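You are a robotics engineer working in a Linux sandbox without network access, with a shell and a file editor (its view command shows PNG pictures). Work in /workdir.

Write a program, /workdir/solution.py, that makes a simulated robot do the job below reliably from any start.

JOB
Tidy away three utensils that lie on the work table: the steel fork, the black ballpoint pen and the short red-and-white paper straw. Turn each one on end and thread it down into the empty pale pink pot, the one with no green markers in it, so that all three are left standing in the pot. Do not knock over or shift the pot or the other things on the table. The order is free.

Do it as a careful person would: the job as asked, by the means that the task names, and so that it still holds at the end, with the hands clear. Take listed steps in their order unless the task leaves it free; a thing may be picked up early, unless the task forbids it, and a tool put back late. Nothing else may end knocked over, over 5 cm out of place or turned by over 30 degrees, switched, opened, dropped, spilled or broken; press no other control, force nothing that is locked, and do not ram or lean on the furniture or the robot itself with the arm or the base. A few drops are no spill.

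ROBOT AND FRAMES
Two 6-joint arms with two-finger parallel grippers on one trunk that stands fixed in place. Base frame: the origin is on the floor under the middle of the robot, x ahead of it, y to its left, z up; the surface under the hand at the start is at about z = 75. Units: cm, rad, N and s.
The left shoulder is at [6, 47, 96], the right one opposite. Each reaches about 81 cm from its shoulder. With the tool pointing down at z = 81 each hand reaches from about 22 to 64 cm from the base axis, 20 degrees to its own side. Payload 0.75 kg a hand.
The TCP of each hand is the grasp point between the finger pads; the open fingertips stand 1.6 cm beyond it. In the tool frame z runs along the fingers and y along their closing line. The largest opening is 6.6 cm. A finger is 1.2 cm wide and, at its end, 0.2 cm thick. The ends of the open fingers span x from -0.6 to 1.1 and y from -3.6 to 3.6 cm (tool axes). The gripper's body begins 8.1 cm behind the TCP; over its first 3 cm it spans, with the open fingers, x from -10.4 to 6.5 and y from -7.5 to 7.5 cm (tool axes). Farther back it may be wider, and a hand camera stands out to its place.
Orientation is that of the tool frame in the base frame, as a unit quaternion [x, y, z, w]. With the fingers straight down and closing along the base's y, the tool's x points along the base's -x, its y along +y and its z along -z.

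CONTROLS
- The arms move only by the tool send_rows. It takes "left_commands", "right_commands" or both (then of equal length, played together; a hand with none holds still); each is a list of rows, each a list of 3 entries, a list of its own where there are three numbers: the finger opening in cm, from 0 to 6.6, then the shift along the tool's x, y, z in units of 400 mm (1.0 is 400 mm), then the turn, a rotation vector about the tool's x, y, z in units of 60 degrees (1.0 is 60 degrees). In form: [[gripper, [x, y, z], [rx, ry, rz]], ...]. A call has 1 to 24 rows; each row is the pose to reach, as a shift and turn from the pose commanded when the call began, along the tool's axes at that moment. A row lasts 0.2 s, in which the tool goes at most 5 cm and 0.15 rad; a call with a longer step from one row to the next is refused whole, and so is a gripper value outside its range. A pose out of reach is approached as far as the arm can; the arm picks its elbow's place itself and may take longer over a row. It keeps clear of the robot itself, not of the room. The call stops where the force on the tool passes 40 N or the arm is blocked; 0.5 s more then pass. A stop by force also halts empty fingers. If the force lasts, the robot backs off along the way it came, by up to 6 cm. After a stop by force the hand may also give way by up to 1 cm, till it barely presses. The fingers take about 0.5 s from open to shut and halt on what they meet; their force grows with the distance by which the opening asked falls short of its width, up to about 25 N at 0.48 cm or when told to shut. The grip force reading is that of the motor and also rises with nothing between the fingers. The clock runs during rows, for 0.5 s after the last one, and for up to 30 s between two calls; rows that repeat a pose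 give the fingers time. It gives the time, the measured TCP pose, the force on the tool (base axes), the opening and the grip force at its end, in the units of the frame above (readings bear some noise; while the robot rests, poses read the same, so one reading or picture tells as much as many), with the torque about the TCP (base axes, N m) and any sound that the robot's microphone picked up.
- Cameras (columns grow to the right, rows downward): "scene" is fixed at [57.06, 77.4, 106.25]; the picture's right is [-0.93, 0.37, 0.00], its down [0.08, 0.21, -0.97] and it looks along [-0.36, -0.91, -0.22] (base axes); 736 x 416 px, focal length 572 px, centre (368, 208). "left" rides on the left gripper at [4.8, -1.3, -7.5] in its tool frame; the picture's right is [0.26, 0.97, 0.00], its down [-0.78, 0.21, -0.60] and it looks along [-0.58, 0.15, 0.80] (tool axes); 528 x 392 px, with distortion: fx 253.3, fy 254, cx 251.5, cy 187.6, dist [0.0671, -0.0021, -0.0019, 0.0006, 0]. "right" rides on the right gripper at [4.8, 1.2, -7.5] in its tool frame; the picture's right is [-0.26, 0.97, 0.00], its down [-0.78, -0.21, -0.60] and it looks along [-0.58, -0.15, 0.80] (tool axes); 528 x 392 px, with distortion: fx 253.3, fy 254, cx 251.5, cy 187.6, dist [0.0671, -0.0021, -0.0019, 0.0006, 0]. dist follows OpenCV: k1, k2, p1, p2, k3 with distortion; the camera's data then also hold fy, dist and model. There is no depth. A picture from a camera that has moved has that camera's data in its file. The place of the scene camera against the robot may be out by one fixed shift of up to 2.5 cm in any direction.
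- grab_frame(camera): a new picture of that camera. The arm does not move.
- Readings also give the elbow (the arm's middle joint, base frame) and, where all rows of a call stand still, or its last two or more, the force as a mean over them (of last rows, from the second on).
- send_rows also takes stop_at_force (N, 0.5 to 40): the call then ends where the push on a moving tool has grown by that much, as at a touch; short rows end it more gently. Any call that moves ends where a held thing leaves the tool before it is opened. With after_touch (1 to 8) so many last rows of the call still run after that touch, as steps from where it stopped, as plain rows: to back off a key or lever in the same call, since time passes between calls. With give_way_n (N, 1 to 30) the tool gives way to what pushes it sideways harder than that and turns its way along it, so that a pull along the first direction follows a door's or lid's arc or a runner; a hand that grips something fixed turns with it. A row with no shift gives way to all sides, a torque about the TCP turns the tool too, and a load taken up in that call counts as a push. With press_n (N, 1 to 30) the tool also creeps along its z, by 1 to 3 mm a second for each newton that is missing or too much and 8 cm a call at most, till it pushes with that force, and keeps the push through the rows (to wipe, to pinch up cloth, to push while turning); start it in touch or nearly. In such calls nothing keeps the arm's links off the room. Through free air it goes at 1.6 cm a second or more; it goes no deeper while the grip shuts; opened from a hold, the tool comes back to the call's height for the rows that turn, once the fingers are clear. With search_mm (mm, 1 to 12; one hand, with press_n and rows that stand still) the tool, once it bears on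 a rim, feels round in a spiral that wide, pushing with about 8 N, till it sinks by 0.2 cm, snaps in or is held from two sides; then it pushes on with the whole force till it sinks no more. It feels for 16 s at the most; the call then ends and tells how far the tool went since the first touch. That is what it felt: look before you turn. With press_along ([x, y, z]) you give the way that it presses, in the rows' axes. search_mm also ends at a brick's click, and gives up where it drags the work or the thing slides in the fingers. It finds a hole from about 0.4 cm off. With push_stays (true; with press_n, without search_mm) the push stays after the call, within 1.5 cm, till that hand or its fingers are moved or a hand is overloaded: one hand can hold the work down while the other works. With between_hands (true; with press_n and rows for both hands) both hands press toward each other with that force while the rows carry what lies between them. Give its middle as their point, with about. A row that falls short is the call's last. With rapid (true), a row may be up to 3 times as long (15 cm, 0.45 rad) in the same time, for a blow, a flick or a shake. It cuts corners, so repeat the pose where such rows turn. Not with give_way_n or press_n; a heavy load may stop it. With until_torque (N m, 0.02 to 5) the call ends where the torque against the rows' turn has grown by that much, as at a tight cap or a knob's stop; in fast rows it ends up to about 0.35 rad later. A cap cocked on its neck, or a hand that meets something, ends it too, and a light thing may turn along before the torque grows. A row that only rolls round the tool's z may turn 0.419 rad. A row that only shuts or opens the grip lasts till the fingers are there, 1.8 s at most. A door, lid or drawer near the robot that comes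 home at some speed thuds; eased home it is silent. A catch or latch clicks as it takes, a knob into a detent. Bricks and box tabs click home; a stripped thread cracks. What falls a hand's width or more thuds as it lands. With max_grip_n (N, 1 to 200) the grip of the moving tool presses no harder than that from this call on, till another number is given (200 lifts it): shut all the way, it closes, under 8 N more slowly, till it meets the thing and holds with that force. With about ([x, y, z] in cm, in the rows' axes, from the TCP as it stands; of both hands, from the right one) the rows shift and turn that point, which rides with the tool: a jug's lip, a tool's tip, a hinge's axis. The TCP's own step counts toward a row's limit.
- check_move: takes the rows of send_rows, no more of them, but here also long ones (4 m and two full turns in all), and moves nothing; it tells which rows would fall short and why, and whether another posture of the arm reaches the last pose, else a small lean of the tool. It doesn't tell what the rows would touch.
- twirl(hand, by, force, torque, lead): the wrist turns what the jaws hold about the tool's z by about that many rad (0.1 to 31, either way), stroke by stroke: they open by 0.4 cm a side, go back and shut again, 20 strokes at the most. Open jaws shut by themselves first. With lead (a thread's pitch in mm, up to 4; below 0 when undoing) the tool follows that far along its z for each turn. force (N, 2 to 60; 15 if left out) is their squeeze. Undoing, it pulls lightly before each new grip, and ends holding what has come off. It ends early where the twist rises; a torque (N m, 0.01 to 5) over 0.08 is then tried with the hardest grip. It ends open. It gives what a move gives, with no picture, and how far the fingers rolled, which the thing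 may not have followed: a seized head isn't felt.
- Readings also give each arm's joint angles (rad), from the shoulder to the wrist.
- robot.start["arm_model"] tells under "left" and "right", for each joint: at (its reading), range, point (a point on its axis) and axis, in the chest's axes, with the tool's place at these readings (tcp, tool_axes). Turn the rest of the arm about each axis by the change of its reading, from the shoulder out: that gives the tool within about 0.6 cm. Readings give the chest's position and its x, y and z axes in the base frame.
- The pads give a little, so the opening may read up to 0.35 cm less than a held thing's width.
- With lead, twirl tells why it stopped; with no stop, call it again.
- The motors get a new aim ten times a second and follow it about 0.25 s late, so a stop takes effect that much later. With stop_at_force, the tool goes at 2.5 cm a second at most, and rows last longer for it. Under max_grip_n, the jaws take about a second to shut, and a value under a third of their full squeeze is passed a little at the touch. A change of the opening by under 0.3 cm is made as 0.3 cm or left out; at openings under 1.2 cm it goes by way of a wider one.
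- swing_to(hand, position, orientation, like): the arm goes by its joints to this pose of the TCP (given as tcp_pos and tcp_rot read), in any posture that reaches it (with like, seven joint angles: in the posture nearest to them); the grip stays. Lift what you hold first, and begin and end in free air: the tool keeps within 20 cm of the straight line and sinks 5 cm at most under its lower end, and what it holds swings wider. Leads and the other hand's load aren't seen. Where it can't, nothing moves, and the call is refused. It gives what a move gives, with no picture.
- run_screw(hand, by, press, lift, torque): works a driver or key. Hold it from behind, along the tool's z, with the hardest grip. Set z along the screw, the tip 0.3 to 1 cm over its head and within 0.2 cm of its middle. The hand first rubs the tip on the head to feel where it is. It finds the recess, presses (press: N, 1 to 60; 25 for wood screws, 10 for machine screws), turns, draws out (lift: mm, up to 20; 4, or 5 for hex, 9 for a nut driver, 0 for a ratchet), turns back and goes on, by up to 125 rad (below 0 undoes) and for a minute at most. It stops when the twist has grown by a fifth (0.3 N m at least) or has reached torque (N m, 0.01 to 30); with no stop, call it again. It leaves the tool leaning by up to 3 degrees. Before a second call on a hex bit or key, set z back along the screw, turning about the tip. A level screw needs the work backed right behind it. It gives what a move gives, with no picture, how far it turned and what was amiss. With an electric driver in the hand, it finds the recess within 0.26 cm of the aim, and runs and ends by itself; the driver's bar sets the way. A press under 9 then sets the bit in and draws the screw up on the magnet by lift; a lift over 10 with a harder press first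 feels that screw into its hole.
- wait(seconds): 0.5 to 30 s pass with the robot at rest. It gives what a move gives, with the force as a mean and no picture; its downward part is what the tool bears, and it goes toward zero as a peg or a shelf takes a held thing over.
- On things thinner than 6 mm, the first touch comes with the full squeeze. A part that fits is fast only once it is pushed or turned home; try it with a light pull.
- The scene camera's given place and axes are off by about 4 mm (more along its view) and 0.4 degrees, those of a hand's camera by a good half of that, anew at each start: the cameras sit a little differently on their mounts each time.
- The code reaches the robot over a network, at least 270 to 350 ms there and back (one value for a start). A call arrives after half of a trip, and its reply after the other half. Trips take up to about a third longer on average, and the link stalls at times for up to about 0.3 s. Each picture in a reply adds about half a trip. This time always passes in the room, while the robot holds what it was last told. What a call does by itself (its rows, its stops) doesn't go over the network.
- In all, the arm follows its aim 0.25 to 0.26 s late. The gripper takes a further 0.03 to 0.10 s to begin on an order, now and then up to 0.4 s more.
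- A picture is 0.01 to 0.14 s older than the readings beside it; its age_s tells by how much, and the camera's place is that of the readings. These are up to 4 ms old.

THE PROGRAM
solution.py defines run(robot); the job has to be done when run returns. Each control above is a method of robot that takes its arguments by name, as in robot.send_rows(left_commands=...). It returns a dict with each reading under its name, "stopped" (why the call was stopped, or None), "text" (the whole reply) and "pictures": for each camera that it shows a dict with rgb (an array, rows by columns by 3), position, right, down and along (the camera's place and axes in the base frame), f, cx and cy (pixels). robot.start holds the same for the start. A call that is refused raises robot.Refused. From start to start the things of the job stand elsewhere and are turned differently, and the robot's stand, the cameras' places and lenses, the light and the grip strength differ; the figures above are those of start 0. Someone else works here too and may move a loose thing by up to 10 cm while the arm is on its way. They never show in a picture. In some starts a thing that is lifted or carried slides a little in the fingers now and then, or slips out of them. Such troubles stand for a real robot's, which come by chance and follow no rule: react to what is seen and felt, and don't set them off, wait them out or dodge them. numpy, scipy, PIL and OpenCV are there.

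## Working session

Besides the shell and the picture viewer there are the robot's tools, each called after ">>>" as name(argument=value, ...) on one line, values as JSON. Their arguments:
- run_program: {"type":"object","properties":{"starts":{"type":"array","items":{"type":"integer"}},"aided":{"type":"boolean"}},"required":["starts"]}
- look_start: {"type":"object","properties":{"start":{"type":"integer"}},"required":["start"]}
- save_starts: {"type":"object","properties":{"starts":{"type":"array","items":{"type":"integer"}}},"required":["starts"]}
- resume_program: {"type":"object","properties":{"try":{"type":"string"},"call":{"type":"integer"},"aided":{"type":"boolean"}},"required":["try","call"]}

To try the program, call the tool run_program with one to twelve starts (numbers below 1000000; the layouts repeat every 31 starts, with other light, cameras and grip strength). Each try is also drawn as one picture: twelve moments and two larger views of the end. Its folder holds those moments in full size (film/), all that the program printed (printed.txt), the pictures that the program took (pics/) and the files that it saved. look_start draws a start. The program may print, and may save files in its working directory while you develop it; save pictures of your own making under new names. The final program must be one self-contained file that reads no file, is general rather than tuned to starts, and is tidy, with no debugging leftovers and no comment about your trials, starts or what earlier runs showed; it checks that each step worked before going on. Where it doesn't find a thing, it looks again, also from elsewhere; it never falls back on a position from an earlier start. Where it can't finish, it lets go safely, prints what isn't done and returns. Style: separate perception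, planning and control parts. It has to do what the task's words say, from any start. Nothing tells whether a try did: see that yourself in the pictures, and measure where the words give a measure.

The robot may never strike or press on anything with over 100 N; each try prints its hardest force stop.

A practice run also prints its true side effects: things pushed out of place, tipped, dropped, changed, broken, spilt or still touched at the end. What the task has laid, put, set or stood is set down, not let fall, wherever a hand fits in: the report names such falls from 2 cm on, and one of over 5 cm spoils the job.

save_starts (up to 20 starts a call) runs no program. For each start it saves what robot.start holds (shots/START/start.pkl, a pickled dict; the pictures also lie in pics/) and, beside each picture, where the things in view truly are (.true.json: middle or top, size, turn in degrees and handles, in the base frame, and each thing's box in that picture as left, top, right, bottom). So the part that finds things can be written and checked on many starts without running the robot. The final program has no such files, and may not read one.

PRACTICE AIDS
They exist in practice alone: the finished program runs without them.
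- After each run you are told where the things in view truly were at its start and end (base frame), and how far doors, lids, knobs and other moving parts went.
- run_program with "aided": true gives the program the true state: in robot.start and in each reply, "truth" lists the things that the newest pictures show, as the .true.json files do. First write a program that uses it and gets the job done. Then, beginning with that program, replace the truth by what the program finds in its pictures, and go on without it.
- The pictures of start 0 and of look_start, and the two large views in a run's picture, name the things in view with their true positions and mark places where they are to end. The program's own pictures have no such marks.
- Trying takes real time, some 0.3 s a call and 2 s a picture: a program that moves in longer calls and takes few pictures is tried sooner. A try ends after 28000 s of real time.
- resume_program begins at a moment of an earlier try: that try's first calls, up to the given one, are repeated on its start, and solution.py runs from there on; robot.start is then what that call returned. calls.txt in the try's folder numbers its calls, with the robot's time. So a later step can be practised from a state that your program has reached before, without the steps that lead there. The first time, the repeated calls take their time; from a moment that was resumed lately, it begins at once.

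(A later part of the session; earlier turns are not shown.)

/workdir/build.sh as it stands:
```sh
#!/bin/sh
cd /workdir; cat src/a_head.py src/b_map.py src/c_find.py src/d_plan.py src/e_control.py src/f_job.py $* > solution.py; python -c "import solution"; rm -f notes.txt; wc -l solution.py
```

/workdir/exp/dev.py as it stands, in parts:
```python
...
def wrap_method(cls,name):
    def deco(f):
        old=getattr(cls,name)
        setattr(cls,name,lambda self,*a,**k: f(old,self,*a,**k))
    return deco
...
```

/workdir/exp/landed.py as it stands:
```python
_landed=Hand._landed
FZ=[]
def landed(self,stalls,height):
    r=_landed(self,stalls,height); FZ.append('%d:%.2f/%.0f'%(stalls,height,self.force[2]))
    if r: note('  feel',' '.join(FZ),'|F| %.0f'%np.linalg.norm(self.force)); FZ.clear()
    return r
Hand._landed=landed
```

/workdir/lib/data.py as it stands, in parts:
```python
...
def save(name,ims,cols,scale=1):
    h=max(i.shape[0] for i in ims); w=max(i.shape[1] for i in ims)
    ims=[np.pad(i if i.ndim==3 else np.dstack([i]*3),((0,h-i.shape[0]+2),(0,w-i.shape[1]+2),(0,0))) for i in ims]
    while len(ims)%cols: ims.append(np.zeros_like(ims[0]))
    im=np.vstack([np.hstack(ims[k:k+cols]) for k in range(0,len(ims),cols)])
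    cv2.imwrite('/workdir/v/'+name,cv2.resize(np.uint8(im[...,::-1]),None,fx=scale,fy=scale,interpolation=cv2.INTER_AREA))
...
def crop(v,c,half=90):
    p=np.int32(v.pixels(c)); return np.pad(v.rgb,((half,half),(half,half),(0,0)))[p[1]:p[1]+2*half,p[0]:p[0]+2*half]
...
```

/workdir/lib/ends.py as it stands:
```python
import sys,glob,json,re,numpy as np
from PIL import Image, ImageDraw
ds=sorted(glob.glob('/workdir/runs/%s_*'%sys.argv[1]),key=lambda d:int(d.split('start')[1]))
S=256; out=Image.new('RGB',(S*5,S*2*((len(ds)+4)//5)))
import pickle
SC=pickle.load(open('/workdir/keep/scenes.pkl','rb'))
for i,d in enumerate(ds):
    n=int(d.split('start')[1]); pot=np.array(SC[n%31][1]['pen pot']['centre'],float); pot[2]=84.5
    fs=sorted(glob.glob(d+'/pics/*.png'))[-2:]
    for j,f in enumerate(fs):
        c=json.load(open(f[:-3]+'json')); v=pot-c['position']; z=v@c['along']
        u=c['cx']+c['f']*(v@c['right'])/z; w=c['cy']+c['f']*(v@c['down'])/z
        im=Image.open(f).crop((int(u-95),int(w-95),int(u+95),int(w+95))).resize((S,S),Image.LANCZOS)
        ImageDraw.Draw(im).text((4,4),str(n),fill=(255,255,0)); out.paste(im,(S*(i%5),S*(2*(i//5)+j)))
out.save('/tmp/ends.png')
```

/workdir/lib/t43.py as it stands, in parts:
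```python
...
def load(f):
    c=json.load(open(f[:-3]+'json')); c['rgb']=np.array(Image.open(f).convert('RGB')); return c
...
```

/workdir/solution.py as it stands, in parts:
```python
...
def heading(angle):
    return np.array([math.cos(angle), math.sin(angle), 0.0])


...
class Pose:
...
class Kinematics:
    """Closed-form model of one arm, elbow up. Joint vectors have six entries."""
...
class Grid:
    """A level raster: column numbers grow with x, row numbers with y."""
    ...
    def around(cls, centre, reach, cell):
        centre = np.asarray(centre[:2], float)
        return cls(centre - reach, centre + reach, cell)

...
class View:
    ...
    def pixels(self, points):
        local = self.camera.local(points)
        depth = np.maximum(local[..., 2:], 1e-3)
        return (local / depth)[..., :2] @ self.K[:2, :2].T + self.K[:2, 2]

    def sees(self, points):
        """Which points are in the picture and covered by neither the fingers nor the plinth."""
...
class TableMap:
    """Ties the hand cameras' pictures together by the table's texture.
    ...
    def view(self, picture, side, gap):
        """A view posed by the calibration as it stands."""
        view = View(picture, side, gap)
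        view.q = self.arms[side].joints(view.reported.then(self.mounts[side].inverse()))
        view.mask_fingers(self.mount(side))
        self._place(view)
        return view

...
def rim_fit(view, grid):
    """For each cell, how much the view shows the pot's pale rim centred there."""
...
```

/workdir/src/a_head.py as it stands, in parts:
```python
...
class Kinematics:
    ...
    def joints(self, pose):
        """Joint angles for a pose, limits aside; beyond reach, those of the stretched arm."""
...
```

```bash
cd /workdir && python lib/ends.py 074 && sed -n 1,130p runs/074_start628/calls.txt | awk '{printf "%s:%s:%s ", $1,$2,substr($4,1,2)}'; echo; ls runs/074_start628/pics | grep png | tr '\n' ' '
```

```text
1:1.1:sw 2:2.2:sw 3:6.1:se 4:10.2:se 5:12.2:se 6:12.6:gr 7:15.3:se 8:15.7:gr 9:18.7:se 10:19.1:gr 11:21.5:se 12:21.9:gr 13:25.3:se 14:25.7:gr 15:29.5:se 16:29.9:gr 17:36.0:se 18:39.4:se 19:39.8:gr 20:43.6:se 21:45.5:se 22:46.0:gr 23:48.7:se 24:49.1:gr 25:52.0:se 26:52.4:gr 27:54.9:se 28:55.3:gr 29:58.8:se 30:59.3:gr 31:63.1:se 32:63.5:gr 33:69.7:se 34:73.0:se 35:73.4:gr 36:85.3:se 37:90.8:se 38:92.3:se 39:93.5:sw 40:98.4:se 41:99.0:gr 42:101.9:se 43:102.4:gr 44:105.3:se 45:105.7:gr 46:108.3:se 47:108.7:gr 48:112.3:se 49:112.8:gr 50:116.9:se 51:117.2:gr 52:123.5:se 53:127.0:se 54:127.3:gr 55:131.4:se 56:133.4:se 57:133.9:gr 58:137.0:se 59:137.4:gr 60:140.5:se 61:141.0:gr 62:143.6:se 63:144.0:gr 64:147.6:se 65:148.0:gr 66:152.1:se 67:152.5:gr 68:158.8:se 69:162.1:se 70:162.5:gr 71:172.3:se 72:177.0:se 73:177.4:gr 74:179.8:se 75:180.4:gr 76:185.7:se 77:190.4:se 78:190.8:gr 79:192.8:se 80:194.0:sw 81:198.9:se 82:201.0:se 83:201.3:gr 84:204.5:se 85:204.9:gr 86:208.2:se 87:208.6:gr 88:212.9:se 89:213.4:gr 90:217.2:se 91:217.6:gr 92:222.0:se 93:222.4:gr 94:228.7:se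 95:232.2:se 96:232.6:gr 97:237.0:se 98:239.2:se 99:239.6:gr 100:242.8:se 101:243.1:gr 102:246.4:se 103:246.8:gr 104:249.9:se 105:250.4:gr 106:254.4:se 107:254.8:gr 108:258.9:se 109:259.4:gr 110:266.0:se 111:269.3:se 112:269.6:gr 113:279.8:se 114:285.0:se 115:285.4:gr 116:291.3:se 117:297.0:se 118:298.1:se 119:298.6:gr 120:301.2:se 121:302.9:se 122:304.6:se 123:306.5:se 124:306.9:gr 125:310.3:se 126:311.6:se 127:312.8:se 128:314.1:se 129:315.4:se 130:316.7:se 
000_left.png 000_right.png 000_scene.png 008_left.png 010_left.png 013_left.png 015_left.png 018_left.png 020_left.png 024_left.png 028_right.png 031_right.png 033_right.png 036_right.png 038_right.png 041_right.png 045_right.png 054_left.png 056_left.png 059_left.png 061_left.png 064_left.png 066_left.png 070_left.png 074_right.png 076_right.png 079_right.png 081_right.png 083_right.png 086_right.png 090_right.png 094_left.png 096_left.png 100_right.png 106_left.png 108_left.png 110_left.png 113_left.png 115_left.png 117_left.png 121_left.png 124_right.png 127_right.png 129_right.png 131_right.png 133_right.png 136_right.png 139_right.png 143_left.png 148_right.png 153_right.png 176_right.png 180_right.png 197_right.png 206_right.png 208_right.png 213_left.png 218_left.png 231_left.png 235_left.png 251_left.png 257_left.png 259_left.png 263_right.png 268_right.png 286_right.png 293_right.png 295_right.png 
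```

View /tmp/ends.png

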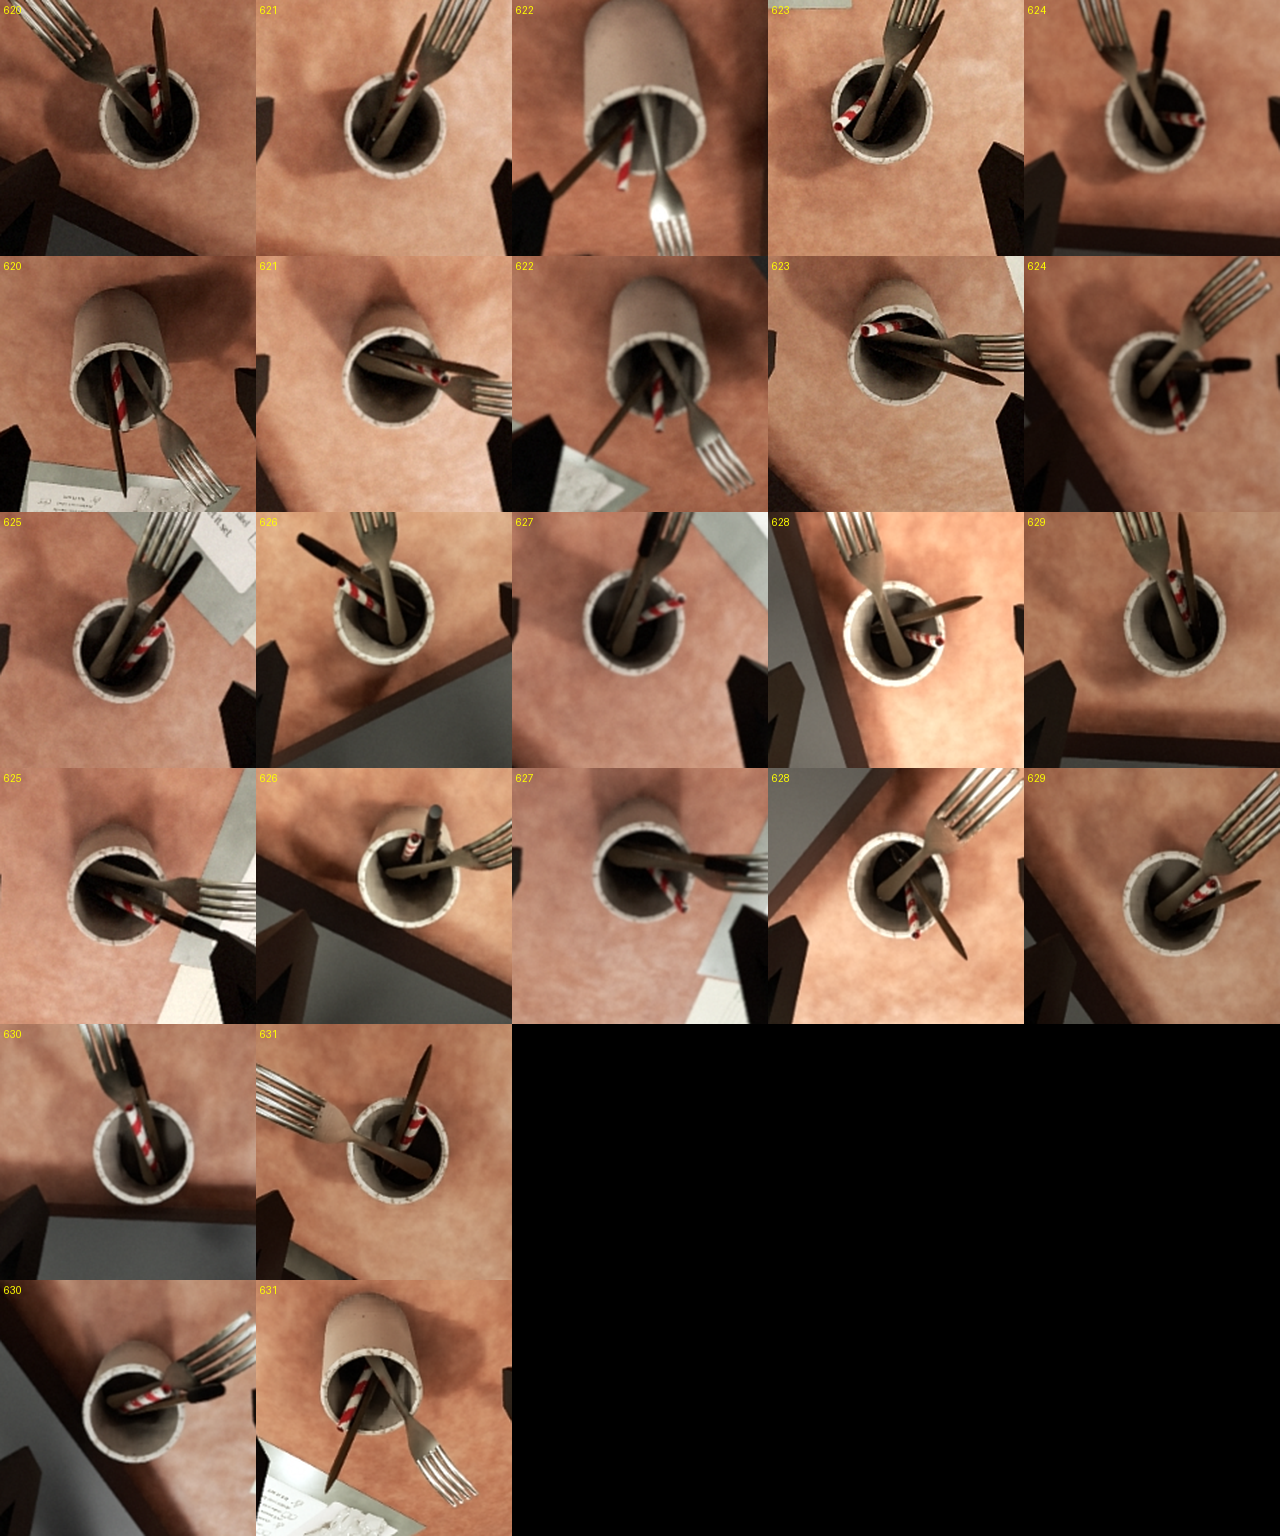

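View /workdir/runs/074_start628/film.png

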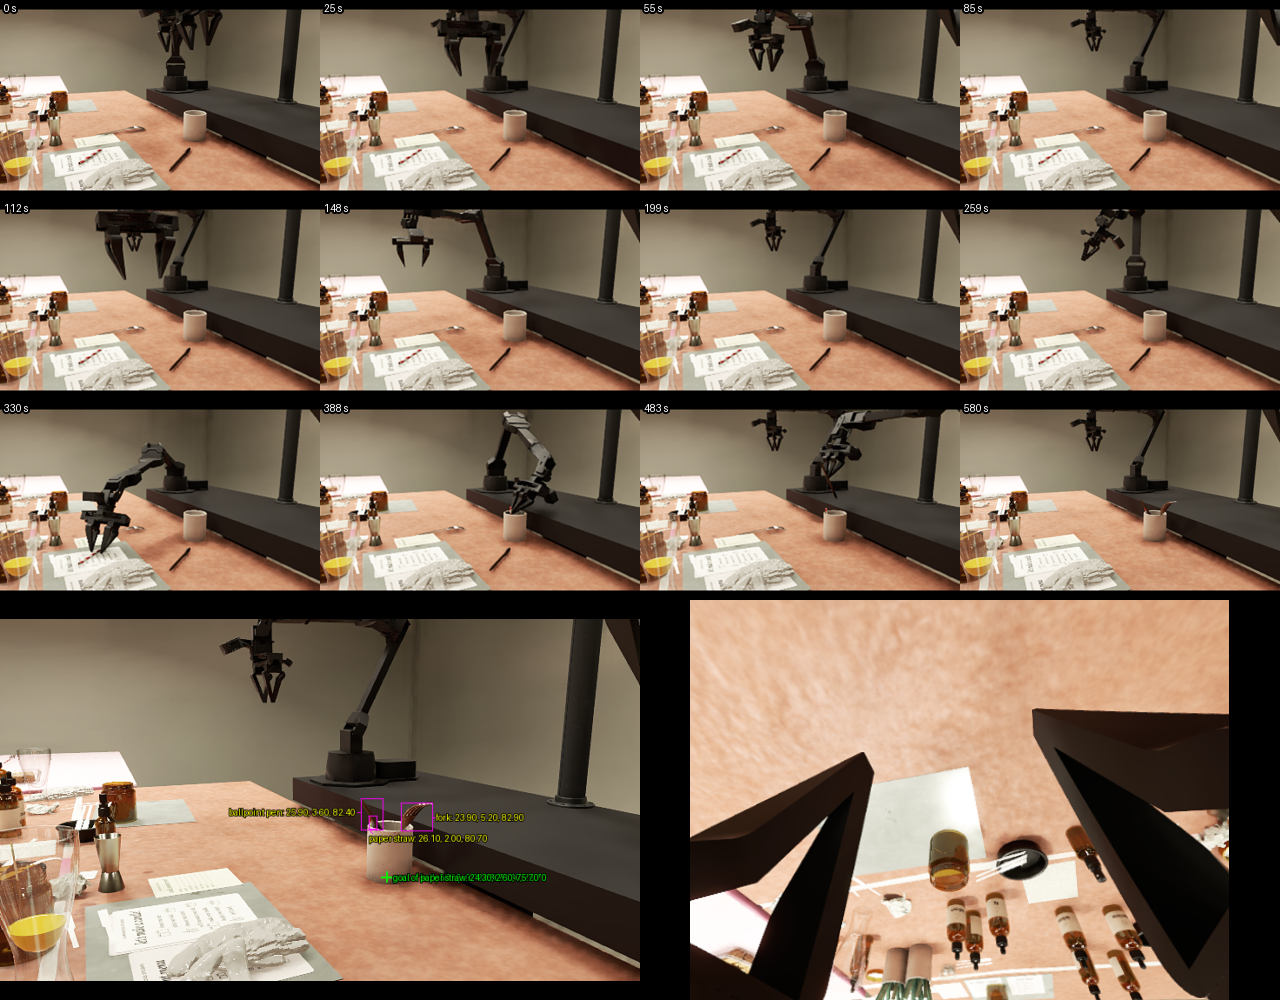

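```bash
cd /workdir && cat src/b_map.py
```

```text
# ============================================================================
# Perception: pictures, and the table map that calibrates arms and cameras
# ============================================================================

def finger_hulls(gap):
    """Convex pieces that cover the two fingers, in the tool frame."""
    blade = ([(x, y, 1.6) for x in (0.0, 0.85) for y in (0.0, 0.2)]
             + [(x, y, -4.2) for x in (-2.1, 2.0) for y in (0.55, 2.6)])
    bulge = [(1.1 + 1.35 * math.cos(a), y, -4.75 + 1.35 * math.sin(a))
             for a in np.radians([-60, -20, 20, 60, 100]) for y in (0.7, 3.0)]
    root = [(x, y, z) for x, z in ((2.3, -4.2), (-2.1, -4.2), (1.8, -7.0), (-2.7, -7.0))
            for y in (0.6, 2.8)]
    return [(np.array(piece) + [0, gap / 2, 0]) * [1, sign, 1]
            for piece in (blade, bulge, root) for sign in (1, -1)]


def tones(rgb):
    """Logarithmic lightness, warmth (red over blue) and crimson (red and blue over green)."""
    red, green, blue = np.moveaxis(np.log(rgb + 8), -1, 0)
    return np.stack([(red + green + blue) / 3, red - blue, red + blue - 2 * green], axis=-1)


class Grid:
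    """A level raster: column numbers grow with x, row numbers with y."""

    def __init__(self, low, high, cell):
        self.cell = cell
        self.origin = np.array(low[:2], float)
        self.size = tuple(max(1, int(round((high[k] - low[k]) / cell))) for k in (0, 1))

    @classmethod
    def around(cls, centre, reach, cell):
        centre = np.asarray(centre[:2], float)
        return cls(centre - reach, centre + reach, cell)

    def places(self, cells):
        return self.origin + self.cell * np.asarray(cells, float)

    def cells(self, places):
        return (np.asarray(places, float)[..., :2] - self.origin) / self.cell

    def lookup(self, raster, places):
        cells = np.clip(np.rint(self.cells(places)).astype(int), 0, np.subtract(self.size, 1))
        return raster[cells[:, 1], cells[:, 0]]

    def mesh(self):
        return np.meshgrid(*(np.float32(self.origin[k] + self.cell * np.arange(self.size[k]))
                             for k in (0, 1)))


class View:
    """One undistorted picture of a hand camera, with the camera's best known pose."""

    def __init__(self, picture, side, gap):
        self.side, self.gap = side, gap
        self.K = np.array([[picture["f"], 0, picture["cx"]],
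                           [0, picture.get("fy", picture["f"]), picture["cy"]], [0, 0, 1]])
        raw = np.ascontiguousarray(picture["rgb"], np.uint8)
        dist = np.array(picture.get("dist", np.zeros(5)), float)
        self.rgb = cv2.undistort(raw, self.K, dist)
        self.frame = cv2.undistort(np.full(raw.shape[:2], 255, np.uint8), self.K, dist) == 255
        axes = np.array([picture["right"], picture["down"], picture["along"]], float).T
        self.reported = Pose(np.array(picture["position"], float), Rotation.from_matrix(axes).as_matrix())
        self.camera = self.reported
        self.tool = None            # true pose of the tool
        self.q = None               # joint readings
        self.clear = None           # pixels that the fingers do not cover
        self.nudge = np.zeros(6)    # what the arm's calibration leaves unexplained

    @property
    def tones(self):
        return tones(cv2.GaussianBlur(np.float32(self.rgb), (0, 0), 0.6))

    def mask_fingers(self, mount, margin=7):
        covered = np.uint8(~self.frame)
        for hull in finger_hulls(self.gap):
            points = mount.local(hull)
            points[:, 2] = np.maximum(points[:, 2], 0.3)
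            pixels = (points / points[:, 2:]) @ self.K.T
            cv2.fillConvexPoly(covered, cv2.convexHull(np.int32(pixels[:, :2])), 1)
        grown = cv2.dilate(covered, cv2.getStructuringElement(cv2.MORPH_ELLIPSE, (2 * margin + 1,) * 2))
        self.clear = np.uint8(grown == 0)

    def pixels(self, points):
        local = self.camera.local(points)
        depth = np.maximum(local[..., 2:], 1e-3)
        return (local / depth)[..., :2] @ self.K[:2, :2].T + self.K[:2, 2]

    def sees(self, points):
        """Which points are in the picture and covered by neither the fingers nor the plinth."""
        x, z, eye = points[..., 0], points[..., 2], self.camera.p
        exposed = (x > PLINTH_FRONT_X) | ((PLINTH_FRONT_X - x) * (eye[2] - z) < (PLINTH_BOTTOM_Z - z) * (eye[0] - x))
        pixels = np.rint(np.clip(self.pixels(points), -1, 9999)).astype(int)
        rows, columns = self.clear.shape
        u, v = pixels[..., 0], pixels[..., 1]
        inside = (u >= 0) & (u < columns) & (v >= 0) & (v < rows)
        return exposed & inside & (self.clear[v.clip(0, rows - 1), u.clip(0, columns - 1)] > 0)

    def sample(self, image, points):
        """Values of an image of this view at a table of 3-D points; NaN where they are hidden."""
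        pixels = np.float32(np.clip(self.pixels(points), -10, 9999))
        values = np.float32(cv2.remap(image, pixels[..., 0], pixels[..., 1], cv2.INTER_LINEAR))
        values[~self.sees(points)] = np.nan
        return values

    def homography(self, z=TABLE_Z, camera=None):
        """From (x, y) on a level plane to pixels."""
        camera = camera or self.camera
        return self.K @ np.c_[camera.R[0], camera.R[1], (z * UP - camera.p) @ camera.R]

    def rectify(self, image, grid, z=TABLE_Z, slant=1.6):
        """The image as seen from straight above on a level plane, and where that is valid."""
        to_plane = np.array([[grid.cell, 0, grid.origin[0]], [0, grid.cell, grid.origin[1]], [0, 0, 1]])
        warp = self.homography(z) @ to_plane
        eye, along = self.camera.p, self.camera.R[:, 2]
        height = eye[2] - z
        shrink = grid.cell * self.K[0, 0] / max(height, 1.0)
        if shrink > 1.2:
            image = cv2.GaussianBlur(image, (0, 0), 0.4 * shrink)
        flat = cv2.warpPerspective(image, warp, grid.size, flags=cv2.INTER_LINEAR | cv2.WARP_INVERSE_MAP)
        valid = cv2.warpPerspective(self.clear, warp, grid.size,
                                    flags=cv2.INTER_NEAREST | cv2.WARP_INVERSE_MAP) > 0
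        x, y = grid.mesh()
        x, y = x - eye[0], y - eye[1]
        valid &= (x * x + y * y < (slant * height) ** 2) & (x * along[0] + y * along[1] > height * along[2])
        return flat, valid


def transfer(homography, points):
    mapped = np.c_[points, np.ones(len(points))] @ homography.T
    return mapped[:, :2] / mapped[:, 2:]


def masked_blur(image, weight, sigma):
    total = cv2.GaussianBlur(weight, (0, 0), sigma) + 1e-4
    if image.ndim == 3:
        weight, total = weight[..., None], total[..., None]
    return cv2.GaussianBlur(image * weight, (0, 0), sigma) / total


def texture(view, grid):
    """Band-passed, contrast-normalised top view of the table, and where it is valid."""
    grey = np.log(np.float32(view.rgb).mean(axis=2) + 10)
    flat, valid = view.rectify(grey, grid)
    weight = np.float32(valid & (grid.mesh()[0] > PLINTH_FRONT_X + 1))
    band = masked_blur(flat, weight, 0.8) - masked_blur(flat, weight, 4)
    return band / np.sqrt(masked_blur(band * band, weight, 4) + 1e-5) * weight, weight


def peak_offset(before, peak, after):
    return 0.5 * (before - after) / (before - 2 * peak + after - 1e-9)


def match_views(first, second, grid, search, most=90):
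    """Pixel pairs at which two views show the same spot of the table, or None."""
    half, reach = 12, int(math.ceil(search / grid.cell))
    (a, a_ok), (b, b_ok) = texture(first, grid), texture(second, grid)
    window = (2 * half + 1,) * 2
    shared = cv2.blur(a_ok, window) * cv2.blur(b_ok, window) > 0.85
    step = max(7, int(math.sqrt(shared.sum() / most)))
    pad = half + reach
    a, b = np.pad(a, pad), np.pad(b, pad)
    pairs = []
    for row, column in np.argwhere(shared[::step, ::step]) * step:
        patch = a[row + reach:row + reach + window[0], column + reach:column + reach + window[0]]
        scores = cv2.matchTemplate(b[row:row + 2 * pad + 1, column:column + 2 * pad + 1],
                                   patch, cv2.TM_CCOEFF_NORMED)
        _, best, _, (i, j) = cv2.minMaxLoc(scores)
        if best > 0.5 and 0 < min(i, j) and max(i, j) < 2 * reach:
            pairs.append((column, row, column + i - reach + peak_offset(*scores[j, i - 1:i + 2]),
                          row + j - reach + peak_offset(*scores[j - 1:j + 2, i])))
    if len(pairs) < 12:
        return None
    pairs = np.array(pairs, float)
    found, inliers = cv2.findHomography(pairs[:, :2], pairs[:, 2:], cv2.RANSAC, 1.0)
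    if found is None or inliers.sum() < max(12, 0.35 * len(pairs)):
        return None
    pairs = pairs[inliers.ravel() > 0]
    return (transfer(first.homography(), grid.places(pairs[:, :2])),
            transfer(second.homography(), grid.places(pairs[:, 2:])))


class TableMap:
    """Ties the hand cameras' pictures together by the table's texture.

    The adjustment yields, for each arm, the offsets of its joint readings, the shift of
    its base and the seat of its camera, and with them the true pose of tool and camera.
    """

    ARM_PRIOR = np.r_[0.03, 0.01, 0.01, 0.06, 0.06, 0.07, [0.4] * 3, [0.18] * 3, [0.004] * 3]
    VIEW_PRIOR = np.r_[[0.06] * 3, [0.0025] * 3]
    AREA = Grid((PLINTH_FRONT_X, -80), (100, 80), 1.0)

    def __init__(self, start, arms):
        self.arms = arms
        self.errors = {side: np.zeros(len(self.ARM_PRIOR)) for side in SIDES}
        self.mounts = {}
        for side in SIDES:
            model = start["arm_model"][side]
            tool = arms[side].pose(np.array(model["at"])[Kinematics.JOINTS])
            self.mounts[side] = tool.inverse().then(View(start["pictures"][side], side, OPEN).reported)
        self.views, self.links = [], {}

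    def true_pose(self, side, readings, errors=None):
        errors = self.errors[side] if errors is None else errors
        return self.arms[side].pose(readings + errors[:6]).shifted(errors[6:9])

    def readings(self, side, pose):
        """Joint readings at which the tool truly has this pose."""
        errors = self.errors[side]
        return self.arms[side].joints(pose.shifted(-errors[6:9])) - errors[:6]

    def mount(self, side, errors=None):
        errors = self.errors[side] if errors is None else errors
        return Pose(self.mounts[side].p + errors[9:12], rot(errors[12:]) @ self.mounts[side].R)

    def _poses(self, view, errors, nudge):
        tool = self.true_pose(view.side, view.q, errors)
        tool = Pose(tool.p + nudge[:3], rot(nudge[3:]) @ tool.R)
        return tool, tool.then(self.mount(view.side, errors))

    def _place(self, view):
        view.tool, view.camera = self._poses(view, self.errors[view.side], view.nudge)

    def view(self, picture, side, gap):
        """A view posed by the calibration as it stands."""
        view = View(picture, side, gap)
        view.q = self.arms[side].joints(view.reported.then(self.mounts[side].inverse()))
        view.mask_fingers(self.mount(side))
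        self._place(view)
        return view

    def add(self, view, search=0.9):
        """Take a view into the map; tells whether it could be tied to earlier ones."""
        self.views.append(view)
        tied = self._link(len(self.views) - 1, search)
        if tied:
            self._adjust()
        return tied

    def rebuild(self):
        """Match all views anew, now that their poses are roughly right."""
        self.links = {}
        for index in range(1, len(self.views)):
            self._link(index, 0.9)
        self._adjust()

    def _link(self, index, search, partners=3):
        view = self.views[index]
        blank = np.zeros(view.clear.shape, np.uint8)
        seen = [other.rectify(blank, self.AREA)[1] for other in self.views[:index + 1]]
        overlaps = [seen[index] & other for other in seen[:index]]
        tied = 0
        for other in np.argsort([-overlap.sum() for overlap in overlaps])[:partners + 2]:
            cells = np.argwhere(overlaps[other])[:, ::-1]
            if len(cells) < 50 or tied == partners:
                break
            grid = Grid(self.AREA.places(cells.min(axis=0)) - search,
                        self.AREA.places(cells.max(axis=0)) + search, 0.15 if search < 2 else 0.22)
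            pairs = match_views(view, self.views[other], grid, search)
            if pairs is not None:
                self.links[index, other] = pairs
                tied += 1
        return tied > 0

    def _adjust(self, rounds=4):
        """Robust Gauss-Newton over both arms' errors and every view's nudge."""
        size = len(self.ARM_PRIOR)
        prior = np.r_[np.tile(self.ARM_PRIOR, 2), np.tile(self.VIEW_PRIOR, len(self.views))]
        for _ in range(rounds):
            state = np.concatenate([self.errors[side] for side in SIDES] + [v.nudge for v in self.views])
            normal, gradient = np.diag(prior ** -2.0), state / prior ** 2
            planes = [self._plane_slopes(view) for view in self.views]
            columns = [np.r_[size * SIDES.index(view.side) + np.arange(size), 2 * size + 6 * k + np.arange(6)]
                       for k, view in enumerate(self.views)]
            for (i, j), (at_i, at_j) in self.links.items():
                for source, target, origin, goal in ((i, j, at_i, at_j), (j, i, at_j, at_i)):
                    misfit, slopes = self._transfer_misfit(planes[source], planes[target], origin, goal)
                    weight = 0.5 / (1 + misfit ** 2)
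                    both = np.r_[columns[source], columns[target]]
                    np.add.at(normal, np.ix_(both, both), slopes.T @ (slopes * weight[:, None]))
                    np.add.at(gradient, both, slopes.T @ (misfit * weight))
            state = state - np.linalg.solve(normal, gradient)
            self.errors = {side: state[size * k:size * (k + 1)] for k, side in enumerate(SIDES)}
            for view, nudge in zip(self.views, state[2 * size:].reshape(-1, 6)):
                view.nudge = nudge
                self._place(view)

    def _plane_slopes(self, view, step=1e-5):
        """The view's table homography and its derivatives by the arm's errors and the nudge."""
        state = np.r_[self.errors[view.side], view.nudge]
        plane = view.homography()
        moved = [view.homography(camera=self._poses(view, x[:-6], x[-6:])[1])
                 for x in state + step * np.eye(len(state))]
        return plane, (np.array(moved) - plane) / step

    @staticmethod
    def _transfer_misfit(source, target, origin, goal):
        inverse = np.linalg.inv(source[0])
        across = target[0] @ inverse
        changes = np.concatenate([-across @ source[1] @ inverse, target[1] @ inverse])
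        points = np.c_[origin, np.ones(len(origin))]
        mapped = points @ across.T
        pixels = mapped[:, :2] / mapped[:, 2:]
        moved = np.einsum("kab,nb->nak", changes, points)
        slopes = (moved[:, :2] - pixels[..., None] * moved[:, 2:]) / mapped[:, 2:, None]
        return (pixels - goal).ravel(), slopes.reshape(-1, len(changes))
```

```bash
cd /workdir && python - <<'EOF'
from PIL import Image, ImageDraw
d='runs/074_start628/pics/'
fs=['094_left','096_left','100_right','143_left','153_right','218_left']
out=Image.new('RGB',(396*3,294*2))
for i,f in enumerate(fs):
    im=Image.open(d+f+'.png').resize((396,294)); ImageDraw.Draw(im).text((4,4),f,fill=(0,0,255)); out.paste(im,(396*(i%3),294*(i//3)))
out.save('/tmp/m.png')
EOF
grep -n "^def find_pot" -B42 -A42 src/c_find.py | cut -d- -f2- | head -110; ./build.sh exp/dev.py exp/landed.py exp/closing.py
```

```text
def find_bridging(kind, sights):
    """The best sighting (fit, rod) of a utensil that lies across the pot's rim, by its two free ends."""
    kind = FORK_ON_RIM if kind == FORK else kind
    angles, ahead, aside = (values.reshape(-1, 1) for values in np.meshgrid(
        np.radians(np.arange(0, 360, 3)), np.arange(-2, 2.1), np.arange(-3, 3.1, 0.25)))
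    axes = np.hstack([np.cos(angles), np.sin(angles), 0 * angles])
    feet = (ahead - kind.length / 2) * axes + aside * np.cross(UP, axes) + kind.rise(0) * UP
    heads = feet + kind.length * axes
    ends = []
    for view, pot in sights:
        edges = outline_evidence(kind, view, pot + feet, pot + heads).min(axis=0)
        ends.append([mean_seen(edges[:, :7], 0.85), mean_seen(edges[:, -7:], 0.85)])
    fits = np.mean(ends, axis=0).min(axis=0)
    return fits.max(), Rod(kind, feet[fits.argmax()], heads[fits.argmax()]).shifted(sights[-1][1])


# ---- the pot ----

def rim_fit(view, grid):
    """For each cell, how much the view shows the pot's pale rim centred there."""
    margin = math.ceil(4.3 / grid.cell)
    wide = Grid(grid.places((-margin, -margin)), grid.places(np.add(grid.size, margin)), grid.cell)
    flat, valid = view.rectify(view.tones, wide, POT_RIM_Z, slant=2.0)
    pale = np.where(valid, flat[..., LIGHT] - 0.4 * flat[..., WARMTH], np.nan)
    middle = (POT_RADIUS + POT_BORE) / 2
    votes = []
    for angle in np.linspace(0, 2 * math.pi, 32, endpoint=False):
        inner, rim, outer = (cv2.getRectSubPix(pale, grid.size, tuple(
            (np.array(wide.size) - 1) / 2 + radius * heading(angle)[:2] / grid.cell))
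            for radius in (middle - 0.55, middle, middle + 0.55))
        votes.append(np.sqrt(ramp(rim - inner, 0.02, 0.25) * (0.2 + 0.8 * ramp(rim - outer, 0.0, 0.25))))
    return mean_seen(np.stack(votes, axis=-1), 0.5)


def green_share(view, centre):
    """Share of green in and over a pot's mouth."""
    flat, valid = view.rectify(view.tones, Grid.around(centre, 5, 0.2), POT_RIM_Z, slant=2.0)
    return np.mean(valid & (flat[..., CRIMSON] < -0.7) & (flat[..., WARMTH] < 0.2))


314:def find_pot(views, near=None):
    """Sightings (fit, middle of the rim) of a pot without green markers; the best first."""
    grid = Grid(*WORKSPACE, 0.25) if near is None else Grid.around(near, 12, 0.2)
    fits = np.array([rim_fit(view, grid) for view in views])
    sightings = []
    for _ in range(3):
        index, row, column = np.unravel_index(fits.argmax(), fits.shape)
        fits[:, max(row - 12, 0):row + 12, max(column - 12, 0):column + 12] = 0
        fine = Grid.around(grid.places((column, row)), 0.5, 0.06)
        close = rim_fit(views[index], fine)
        weights = np.exp((close - close.max()) / 0.03)
        centre = np.array([np.average(axis, weights=weights) for axis in fine.mesh()] + [POT_RIM_Z])
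        if close.max() > LIKELY and green_share(views[index], centre) < 0.01:
            sightings.append((close.max(), centre))
    return sorted(sightings, key=lambda entry: -entry[0])
1997 solution.py
```

View /tmp/m.png

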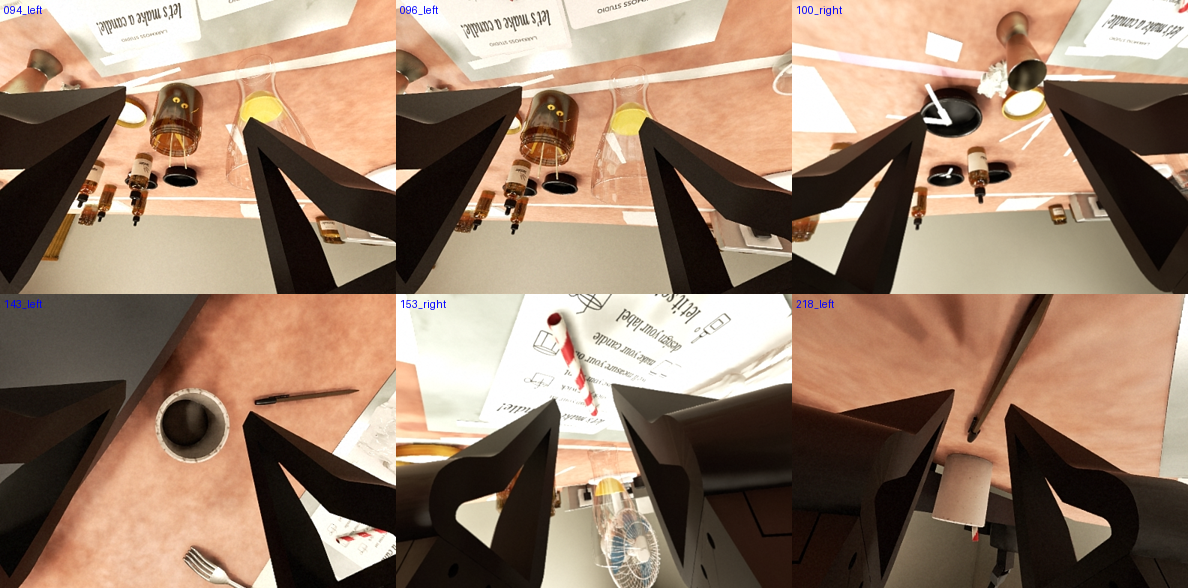

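>>> run_program(starts=[628])

```text
start 628: the program ran to its end; ended at 527 s after 229 calls; force stops 1, the hardest at 40 N; side effects: none; picture: runs/075_start628/film.png
truly, at the start (base frame, cm): fork middle [45.1, -13.5, 75.8], turned 0.0 degrees; pot top [24.3, 2.6, 75.7], turned 100.0 degrees; ballpoint pen middle [37.0, 16.1, 75.4], turned 41.0 degrees; paper straw middle [58.7, 4.9, 75.6], turned 48.0 degrees; pen pot middle [24.3, 2.6, 79.4], turned 100.0 degrees; used glove middle [54.1, 19.8, 76.4]; scent menu middle [57.0, 19.7, 75.1], turned -88.0 degrees; metal sheet middle [58.3, 12.4, 75.0], turned -89.0 degrees; record card middle [54.8, -8.6, 75.1], turned -88.0 degrees; instruction card middle [58.5, 6.3, 75.2], turned -90.0 degrees; scent menu middle [59.0, 7.0, 75.1], turned -91.0 degrees
truly, at the end (base frame, cm): fork middle [23.6, 5.2, 83.0], turned -85.0 degrees; pot top [24.3, 2.6, 75.7], turned 100.0 degrees; ballpoint pen middle [26.0, 3.4, 82.4], turned -6.0 degrees; paper straw middle [25.9, 2.0, 80.7], turned 163.0 degrees
truly, parts that move: dial turns from 0 (shut) to 355 (open) degrees: 0 at the start, 0 to 0 on the way, 0 at the end; kitchen scale tare button slides from 0 (shut) to 2 (open) mm: -0 at the start, -0 to -0 on the way, -0 at the end; spray button slides from 0 (shut) to 4 (open) mm: -0 at the start, -0 to -0 on the way, -0 at the end
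straw: the left arm was stopped: stopped in row 21 (left hand): the force on the tool passed its limit at 40 N (the readings are from after the stop); the commanded pose is now the measured one
straw: the empty pot was not found
pen: the fingers missed it
All three stand in the pot.
```

```bash
cd /workdir && cp keep/solution_v9.py solution.py; grep -E " pot |grasp|feel|eased|unloaded|before|closed|STOPPED|MOVED|presence|touch" runs/075_start628/notes.txt | sed -E 's/ aim-read.*//' | cut -c1-230 | head -48; grep -nE "^(SURE|LIKELY|BACKED|WORKSPACE)|SURE.*=" src/*.py | head
```

```text
 35   pot [0.77 0.54 0.47] [23.61  2.94] None
 37 send_rows STOPPED stopped in row 21 (left hand): the force on the tool passed its limit at 40 N (the readings are from after the stop); the commanded pose is now the measured one
 70   pot [0.52 0.48 0.42] [69.2  12.99] None
 73   pot [0.57 0.49 0.46] [74.41  9.06] None
 75   pot [0.52 0.47 0.43] [74.69  9.67] None
108   pot [0.84 0.66 0.49] [23.7   2.99] None
111   pot [1.] [23.72  2.93] None
115 grasp straw  right lean 35 cant 0 skew -0 cost 7.8
120   presence 0.84
124   feel 0:-0.01/6 1:-0.05/7 2:-0.06/8 3:-0.12/6 |F| 9
125     eased 0.1 moved [0.08 0.39 0.33] F [-4.7 -3.4  6.3] -> [-22.1 -20.2   5.4]
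129   feel 0:0.01/7 1:-0.00/7 2:0.07/4 3:-0.06/9 |F| 28
130     eased 0.0 moved [0.   0.19 0.06] F [-19.4 -17.9   8.7] -> [-4.8 -4.6  4. ]
130     unloaded 0 moved [0. 0. 0.] over 0.06 F [-4.8 -4.6  4. ] -> [-4.8 -4.6  4. ]
130   touch [ 0.    0.   -0.03] back [0.   0.19 0.06] F [-4.8, -4.6, 4.0] miss [0.02 0.51 0.02]
130   touch [ 0.    0.   -0.03] ease [0.   0.19 0.06] F [-4.8, -4.6, 4.0] miss [0.02 0.51 0.02]
130     before gap 2.99 F [-4.8 -4.6  4. ] |F| 8 tcp [56.42  2.99 77.24]
131   closed 0.68
135   pot [0.96 0.37 0.35] [23.66  2.85] None
143   pot [1.   0.36] [23.65  2.9 ] None
145   pot [0.98] [23.71  2.95] None
149 grasp pen  left lean 35 cant 0 skew -0 cost 3.1
153   presence 0.96
157   feel 0:-0.12/17 1:-0.09/21 2:-0.08/21 3:-0.08/23 |F| 25
158     eased 0.0 moved [-0.27  0.55 -0.02] F [-6.4  7.5 23.4] -> [ 15.5 -15.4   7.8]
161     unloaded 3 moved [-0.09  0.15 -0.  ] over -0.03 F [ 15.5 -15.4   7.8] -> [  7.9 -12.2   7.3]
161   touch [-0.02  0.   -0.01 -0.02 -0.    0.02] back [-0.03  0.09 -0.02] F [7.9, -12.2, 7.3] miss [-1.37  2.92 -0.09]
161     before gap 3.16 F [  7.9 -12.2   7.3] |F| 16 tcp [37.94 19.69 77.51]
162   closed 0.0
167 grasp pen  left lean 35 cant 0 skew -0 cost 3.1
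171   presence 0.96
179   feel 0:0.43/6 1:0.37/6 0:0.24/6 0:0.15/5 0:-0.03/6 1:-0.11/8 2:-0.08/10 3:-0.06/13 |F| 19
180     eased 0.0 moved [-0.01  0.    0.01] F [-11.8   8.3  12.9] -> [-10.    6.2   7. ]
183     unloaded 3 moved [0.02 0.01 0.02] over 0.03 F [-10.    6.2   7. ] -> [-6.   2.7  2.3]
183   touch [-0.05 -0.18 -0.17 -0.12  0.   -0.01  0.    0.01  0.    0.01] back [0.01 0.01 0.01] F [-6.0, 2.7, 2.3] miss [ 0.29 -0.16 -0.04]
183     before gap 3.03 F [-6.   2.7  2.3] |F| 7 tcp [39.54 16.72 77.65]
184   closed 0.65
187   pot [0.99] [23.73  2.82] None
194   pot [0.94 0.37] [23.66  2.92] None
196   pot [0.89 0.38 0.36] [23.63  2.97] None
199 grasp fork  right lean 40 cant 0 skew 0 cost 9.1
204   presence 0.67
210   feel 0:0.16/6 0:0.05/6 0:-0.11/8 1:-0.02/10 2:-0.00/12 3:0.01/13 |F| 18
211     eased 0.0 moved [-0.01 -0.02 -0.01] F [-8.6 -7.9 13.3] -> [-6.6 -7.  10.4]
214     unloaded 3 moved [-0.   -0.    0.02] over 0.01 F [-6.6 -7.  10.4] -> [-4.8 -6.7  7.3]
214   touch [-0.11 -0.06  0.02  0.   -0.01 -0.01  0.01 -0.  ] back [-0.   -0.    0.01] F [-4.8, -6.7, 7.3] miss [ 0.05  0.52 -0.01]
214     before gap 3.91 F [-4.8 -6.7  7.3] |F| 11 tcp [ 44.41 -12.79  76.82]
215   closed 0.75
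src/c_find.py:9:WORKSPACE = ((PLINTH_FRONT_X - 4, -62), (74, 62))
src/c_find.py:11:LIKELY, SURE = 0.35, 0.62           # fits that are worth a closer look, and that settle it
src/c_find.py:12:BACKED = 0.42                       # and one that bears out a guess
```

```bash
cd /workdir && cat > lib/t58.py <<'EOF'
import sys,pickle,numpy as np; sys.path.insert(0,'/workdir')
import solution as S
from PIL import Image, ImageDraw
d=sys.argv[1]; L=pickle.load(open(d+'/log.pkl','rb')); start=pickle.load(open(d+'/start.pkl','rb'))
arms={s:S.Kinematics(start,s) for s in S.SIDES}; T=S.TableMap(start,arms)
pot=np.array([24.3,2.6,S.POT_RIM_Z]); tiles=[]
for e in L[:45]:
    if not e.get('search'): continue
    v=T.view(e['pic'],e['cam'],e['gap']); v.camera=S.Pose(*e['camera'])
    ring=pot+3.3*np.array([S.heading(a) for a in np.linspace(0,6.28,32)])
    seen=v.sees(ring).mean(); slant=np.hypot(*(pot-v.camera.p)[:2])/(v.camera.p[2]-pot[2])
    if seen>0.2:
        f=S.rim_fit(v,S.Grid.around(pot,1.0,0.1)).max()
        print(e['n'],e['cam'],'seen %.2f slant %.2f fit %.2f'%(seen,slant,f))
        u,w=v.pixels(pot); im=Image.fromarray(v.rgb).crop((int(u-70),int(w-70),int(u+70),int(w+70))).resize((180,180))
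        ImageDraw.Draw(im).text((2,2),'%d %.2f'%(e['n'],f),fill=(0,0,255)); tiles.append(im)
out=Image.new('RGB',(180*7,180*((len(tiles)+6)//7)))
for i,t in enumerate(tiles): out.paste(t,(180*(i%7),180*(i//7)))
out.save('/tmp/m.png')
EOF
python lib/t58.py runs/075_start628; grep -n "^def mean_seen" -A10 src/*.py | cut -d- -f3-
```

```text
10 left seen 0.59 slant 0.13 fit 0.77
16 left seen 0.25 slant 1.20 fit 0.43
26 right seen 0.34 slant 0.22 fit 0.48
81 left seen 0.78 slant 0.46 fit 0.84
83 left seen 1.00 slant 0.20 fit 0.23
89 left seen 0.31 slant 1.06 fit 0.53
97 right seen 0.56 slant 0.64 fit 0.67
99 right seen 0.81 slant 0.05 fit 0.84
111 left seen 1.00 slant 0.18 fit 1.00
src/c_find.py:19:def mean_seen(values, credit=0.0):
    """Mean along the last axis; a hidden value (NaN) counts as that share of the mean of the others."""
    hidden = np.isnan(values).mean(axis=-1)
    return np.nan_to_num(values).mean(axis=-1) * (1 + credit * hidden / np.maximum(1 - hidden, 0.4))


def top_view(views, grid, z):
    """Median of the views' tones as seen from above on a level plane; NaN where none sees it."""
    layers = []
    for view in views:
        flat, valid = view.rectify(view.tones, grid, z)
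```

View /tmp/m.png

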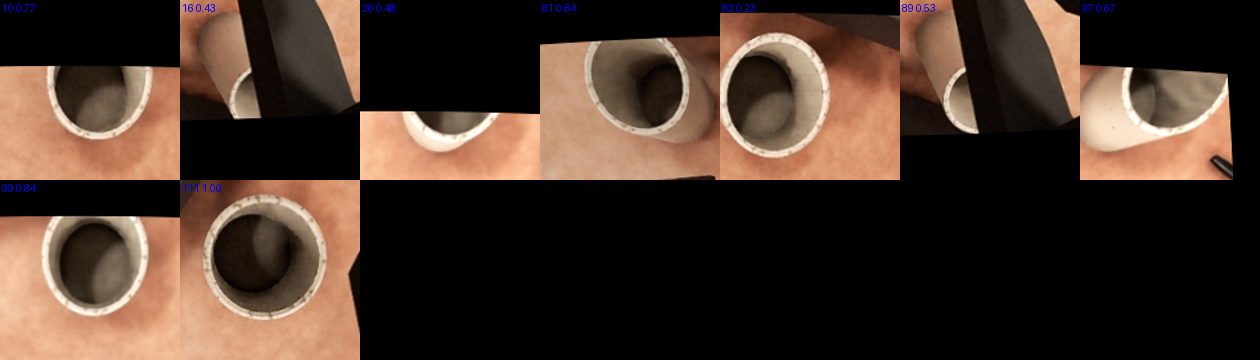

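```bash
cd /workdir && grep -E "before" runs/075_start628/notes.txt | cut -c1-200; sed -n 146,163p runs/075_start628/calls.txt | tr '\n' ';'; echo; grep -n "^class Kinematics" -A95 src/a_head.py | cut -d- -f2-; cat > exp/sends.py <<'EOF'


# ---- every send, pickled ----
SENDS=[]
@wrap_method(Hand,'_send')
def _(old,self,poses,**k):
    e=dict(side=self.side,q0=self.q.copy(),aim0=self.arm.joints(self.aim),cmd=np.array([self.arm.joints(p) for p in poses]),n0=SPY[0].n,errors=self.table.errors[self.side].copy(),offset=self.offset.copy())
    try: old(self,poses,**k)
    finally:
        e.update(q1=self.q.copy(),F=self.force.copy(),n=SPY[0].n,text=SPY[0].last.get('text'),p=self.read_pose.p); SENDS.append(e); pickle.dump(SENDS,open('sends.pkl','wb'))
EOF
./build.sh exp/dev.py exp/landed.py exp/closing.py exp/sends.py
```

```text
130     before gap 2.99 F [-4.8 -4.6  4. ] |F| 8 tcp [56.42  2.99 77.24] aim-read [0.36 0.36 2.13] q [ 0.77  1.22  0.6   0.08  0.7  -0.07]
161     before gap 3.16 F [  7.9 -12.2   7.3] |F| 16 tcp [37.94 19.69 77.51] aim-read [ 1.02 -1.09  0.94] q [ 0.44  0.66  1.75  0.71  1.03 -2.38]
183     before gap 3.03 F [-6.   2.7  2.3] |F| 7 tcp [39.54 16.72 77.65] aim-read [ 0.35 -0.27  0.75] q [ 0.46  0.71  1.66  0.78  1.03 -2.42]
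214     before gap 3.91 F [-4.8 -6.7  7.3] |F| 11 tcp [ 44.41 -12.79  76.82] aim-read [0.22 0.31 1.02] q [ 0.92  0.68  1.78 -1.21  0.54  1.95]
146 352.1 s send_rows;147 354.7 s send_rows;148 360.1 s send_rows;149 360.6 s grab_frame;150 364.4 s send_rows;151 366.5 s send_rows;152 368.9 s send_rows;153 369.3 s grab_frame;154 372.6 s send_rows;155 373.9 s send_rows;156 375.1 s send_rows;157 376.5 s send_rows;158 377.8 s send_rows;159 379.1 s send_rows;160 380.5 s send_rows;161 381.8 s send_rows;162 384.1 s send_rows;163 386.2 s send_rows;
237:class Kinematics:
    """Closed-form model of one arm, elbow up. Joint vectors have six entries."""

    LINK_TO_TOOL = np.array([[0.0, 0, 1], [0, 1, 0], [-1, 0, 0]])
    JOINTS = [0, 1, 3, 4, 5, 6]

    def __init__(self, start, side):
        model = start["arm_model"][side]
        points = np.array(model["point"])
        at = np.array(model["at"])[self.JOINTS]
        self.low, self.high = np.array(model["range"])[self.JOINTS].T
        self.low[4] = 0.15          # a straighter wrist could turn over
        self.sense = model["axis"][0][2]
        self.shoulder = points[1] + start["chest position"]
        upper, fore = points[3] - points[1], points[5] - points[3]
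        self.upper, self.fore = np.linalg.norm(upper), np.linalg.norm(fore)
        self.hand = np.linalg.norm(model["tcp"] - points[5])
        out = heading(self.sense * at[0])
        self.upper_zero = math.atan2(upper @ out, upper[2]) - at[1]
        self.fore_zero = math.atan2(-fore[2], fore @ out) - at[1] - at[2]

    def links(self, q):
        """Elbow, wrist and tool pose."""
        waist = rot_z(self.sense * q[0])
        rise, dip = q[1] + self.upper_zero, q[1] + q[2] + self.fore_zero
        elbow = self.shoulder + waist @ [math.sin(rise), 0, math.cos(rise)] * self.upper
        wrist = elbow + waist @ [math.cos(dip), 0, -math.sin(dip)] * self.fore
        axes = (waist @ rot_y(dip) @ rot_x(self.sense * q[3]) @ rot_y(q[4])
                @ rot_x(self.sense * q[5]) @ self.LINK_TO_TOOL)
        return elbow, wrist, Pose(wrist + self.hand * axes[:, 2], axes)

    def pose(self, q):
        return self.links(q)[2]

    def stretch(self, pose):
        """How far the wrist is short of the arm's full reach."""
        wrist = pose.p - self.hand * pose.R[:, 2] - self.shoulder
        return self.upper + self.fore - np.linalg.norm(wrist)

    def joints(self, pose):
        """Joint angles for a pose, limits aside; beyond reach, those of the stretched arm."""
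        wrist = pose.p - self.hand * pose.R[:, 2] - self.shoulder
        waist, out = azimuth(wrist), math.hypot(wrist[0], wrist[1])
        span = np.linalg.norm(wrist)
        cosine = (self.upper ** 2 + span ** 2 - self.fore ** 2) / (2 * self.upper * span)
        rise = math.atan2(out, wrist[2]) - math.acos(min(1.0, cosine))
        dip = math.atan2(self.upper * math.cos(rise) - wrist[2], out - self.upper * math.sin(rise))
        rest = (rot_z(waist) @ rot_y(dip)).T @ pose.R @ self.LINK_TO_TOOL.T
        shoulder = rise - self.upper_zero
        return np.array([self.sense * waist, shoulder, dip - self.fore_zero - shoulder,
                         self.sense * math.atan2(rest[1, 0], -rest[2, 0]),
                         math.acos(min(1.0, max(-1.0, rest[0, 0]))),
                         self.sense * math.atan2(rest[0, 1], rest[0, 2])])

    def slack(self, q):
        """Least distance of the joints from their limits and from a straight elbow."""
        return min((q - self.low).min(), (self.high - q).min(), q[2] - 0.42)

2007 solution.py
```

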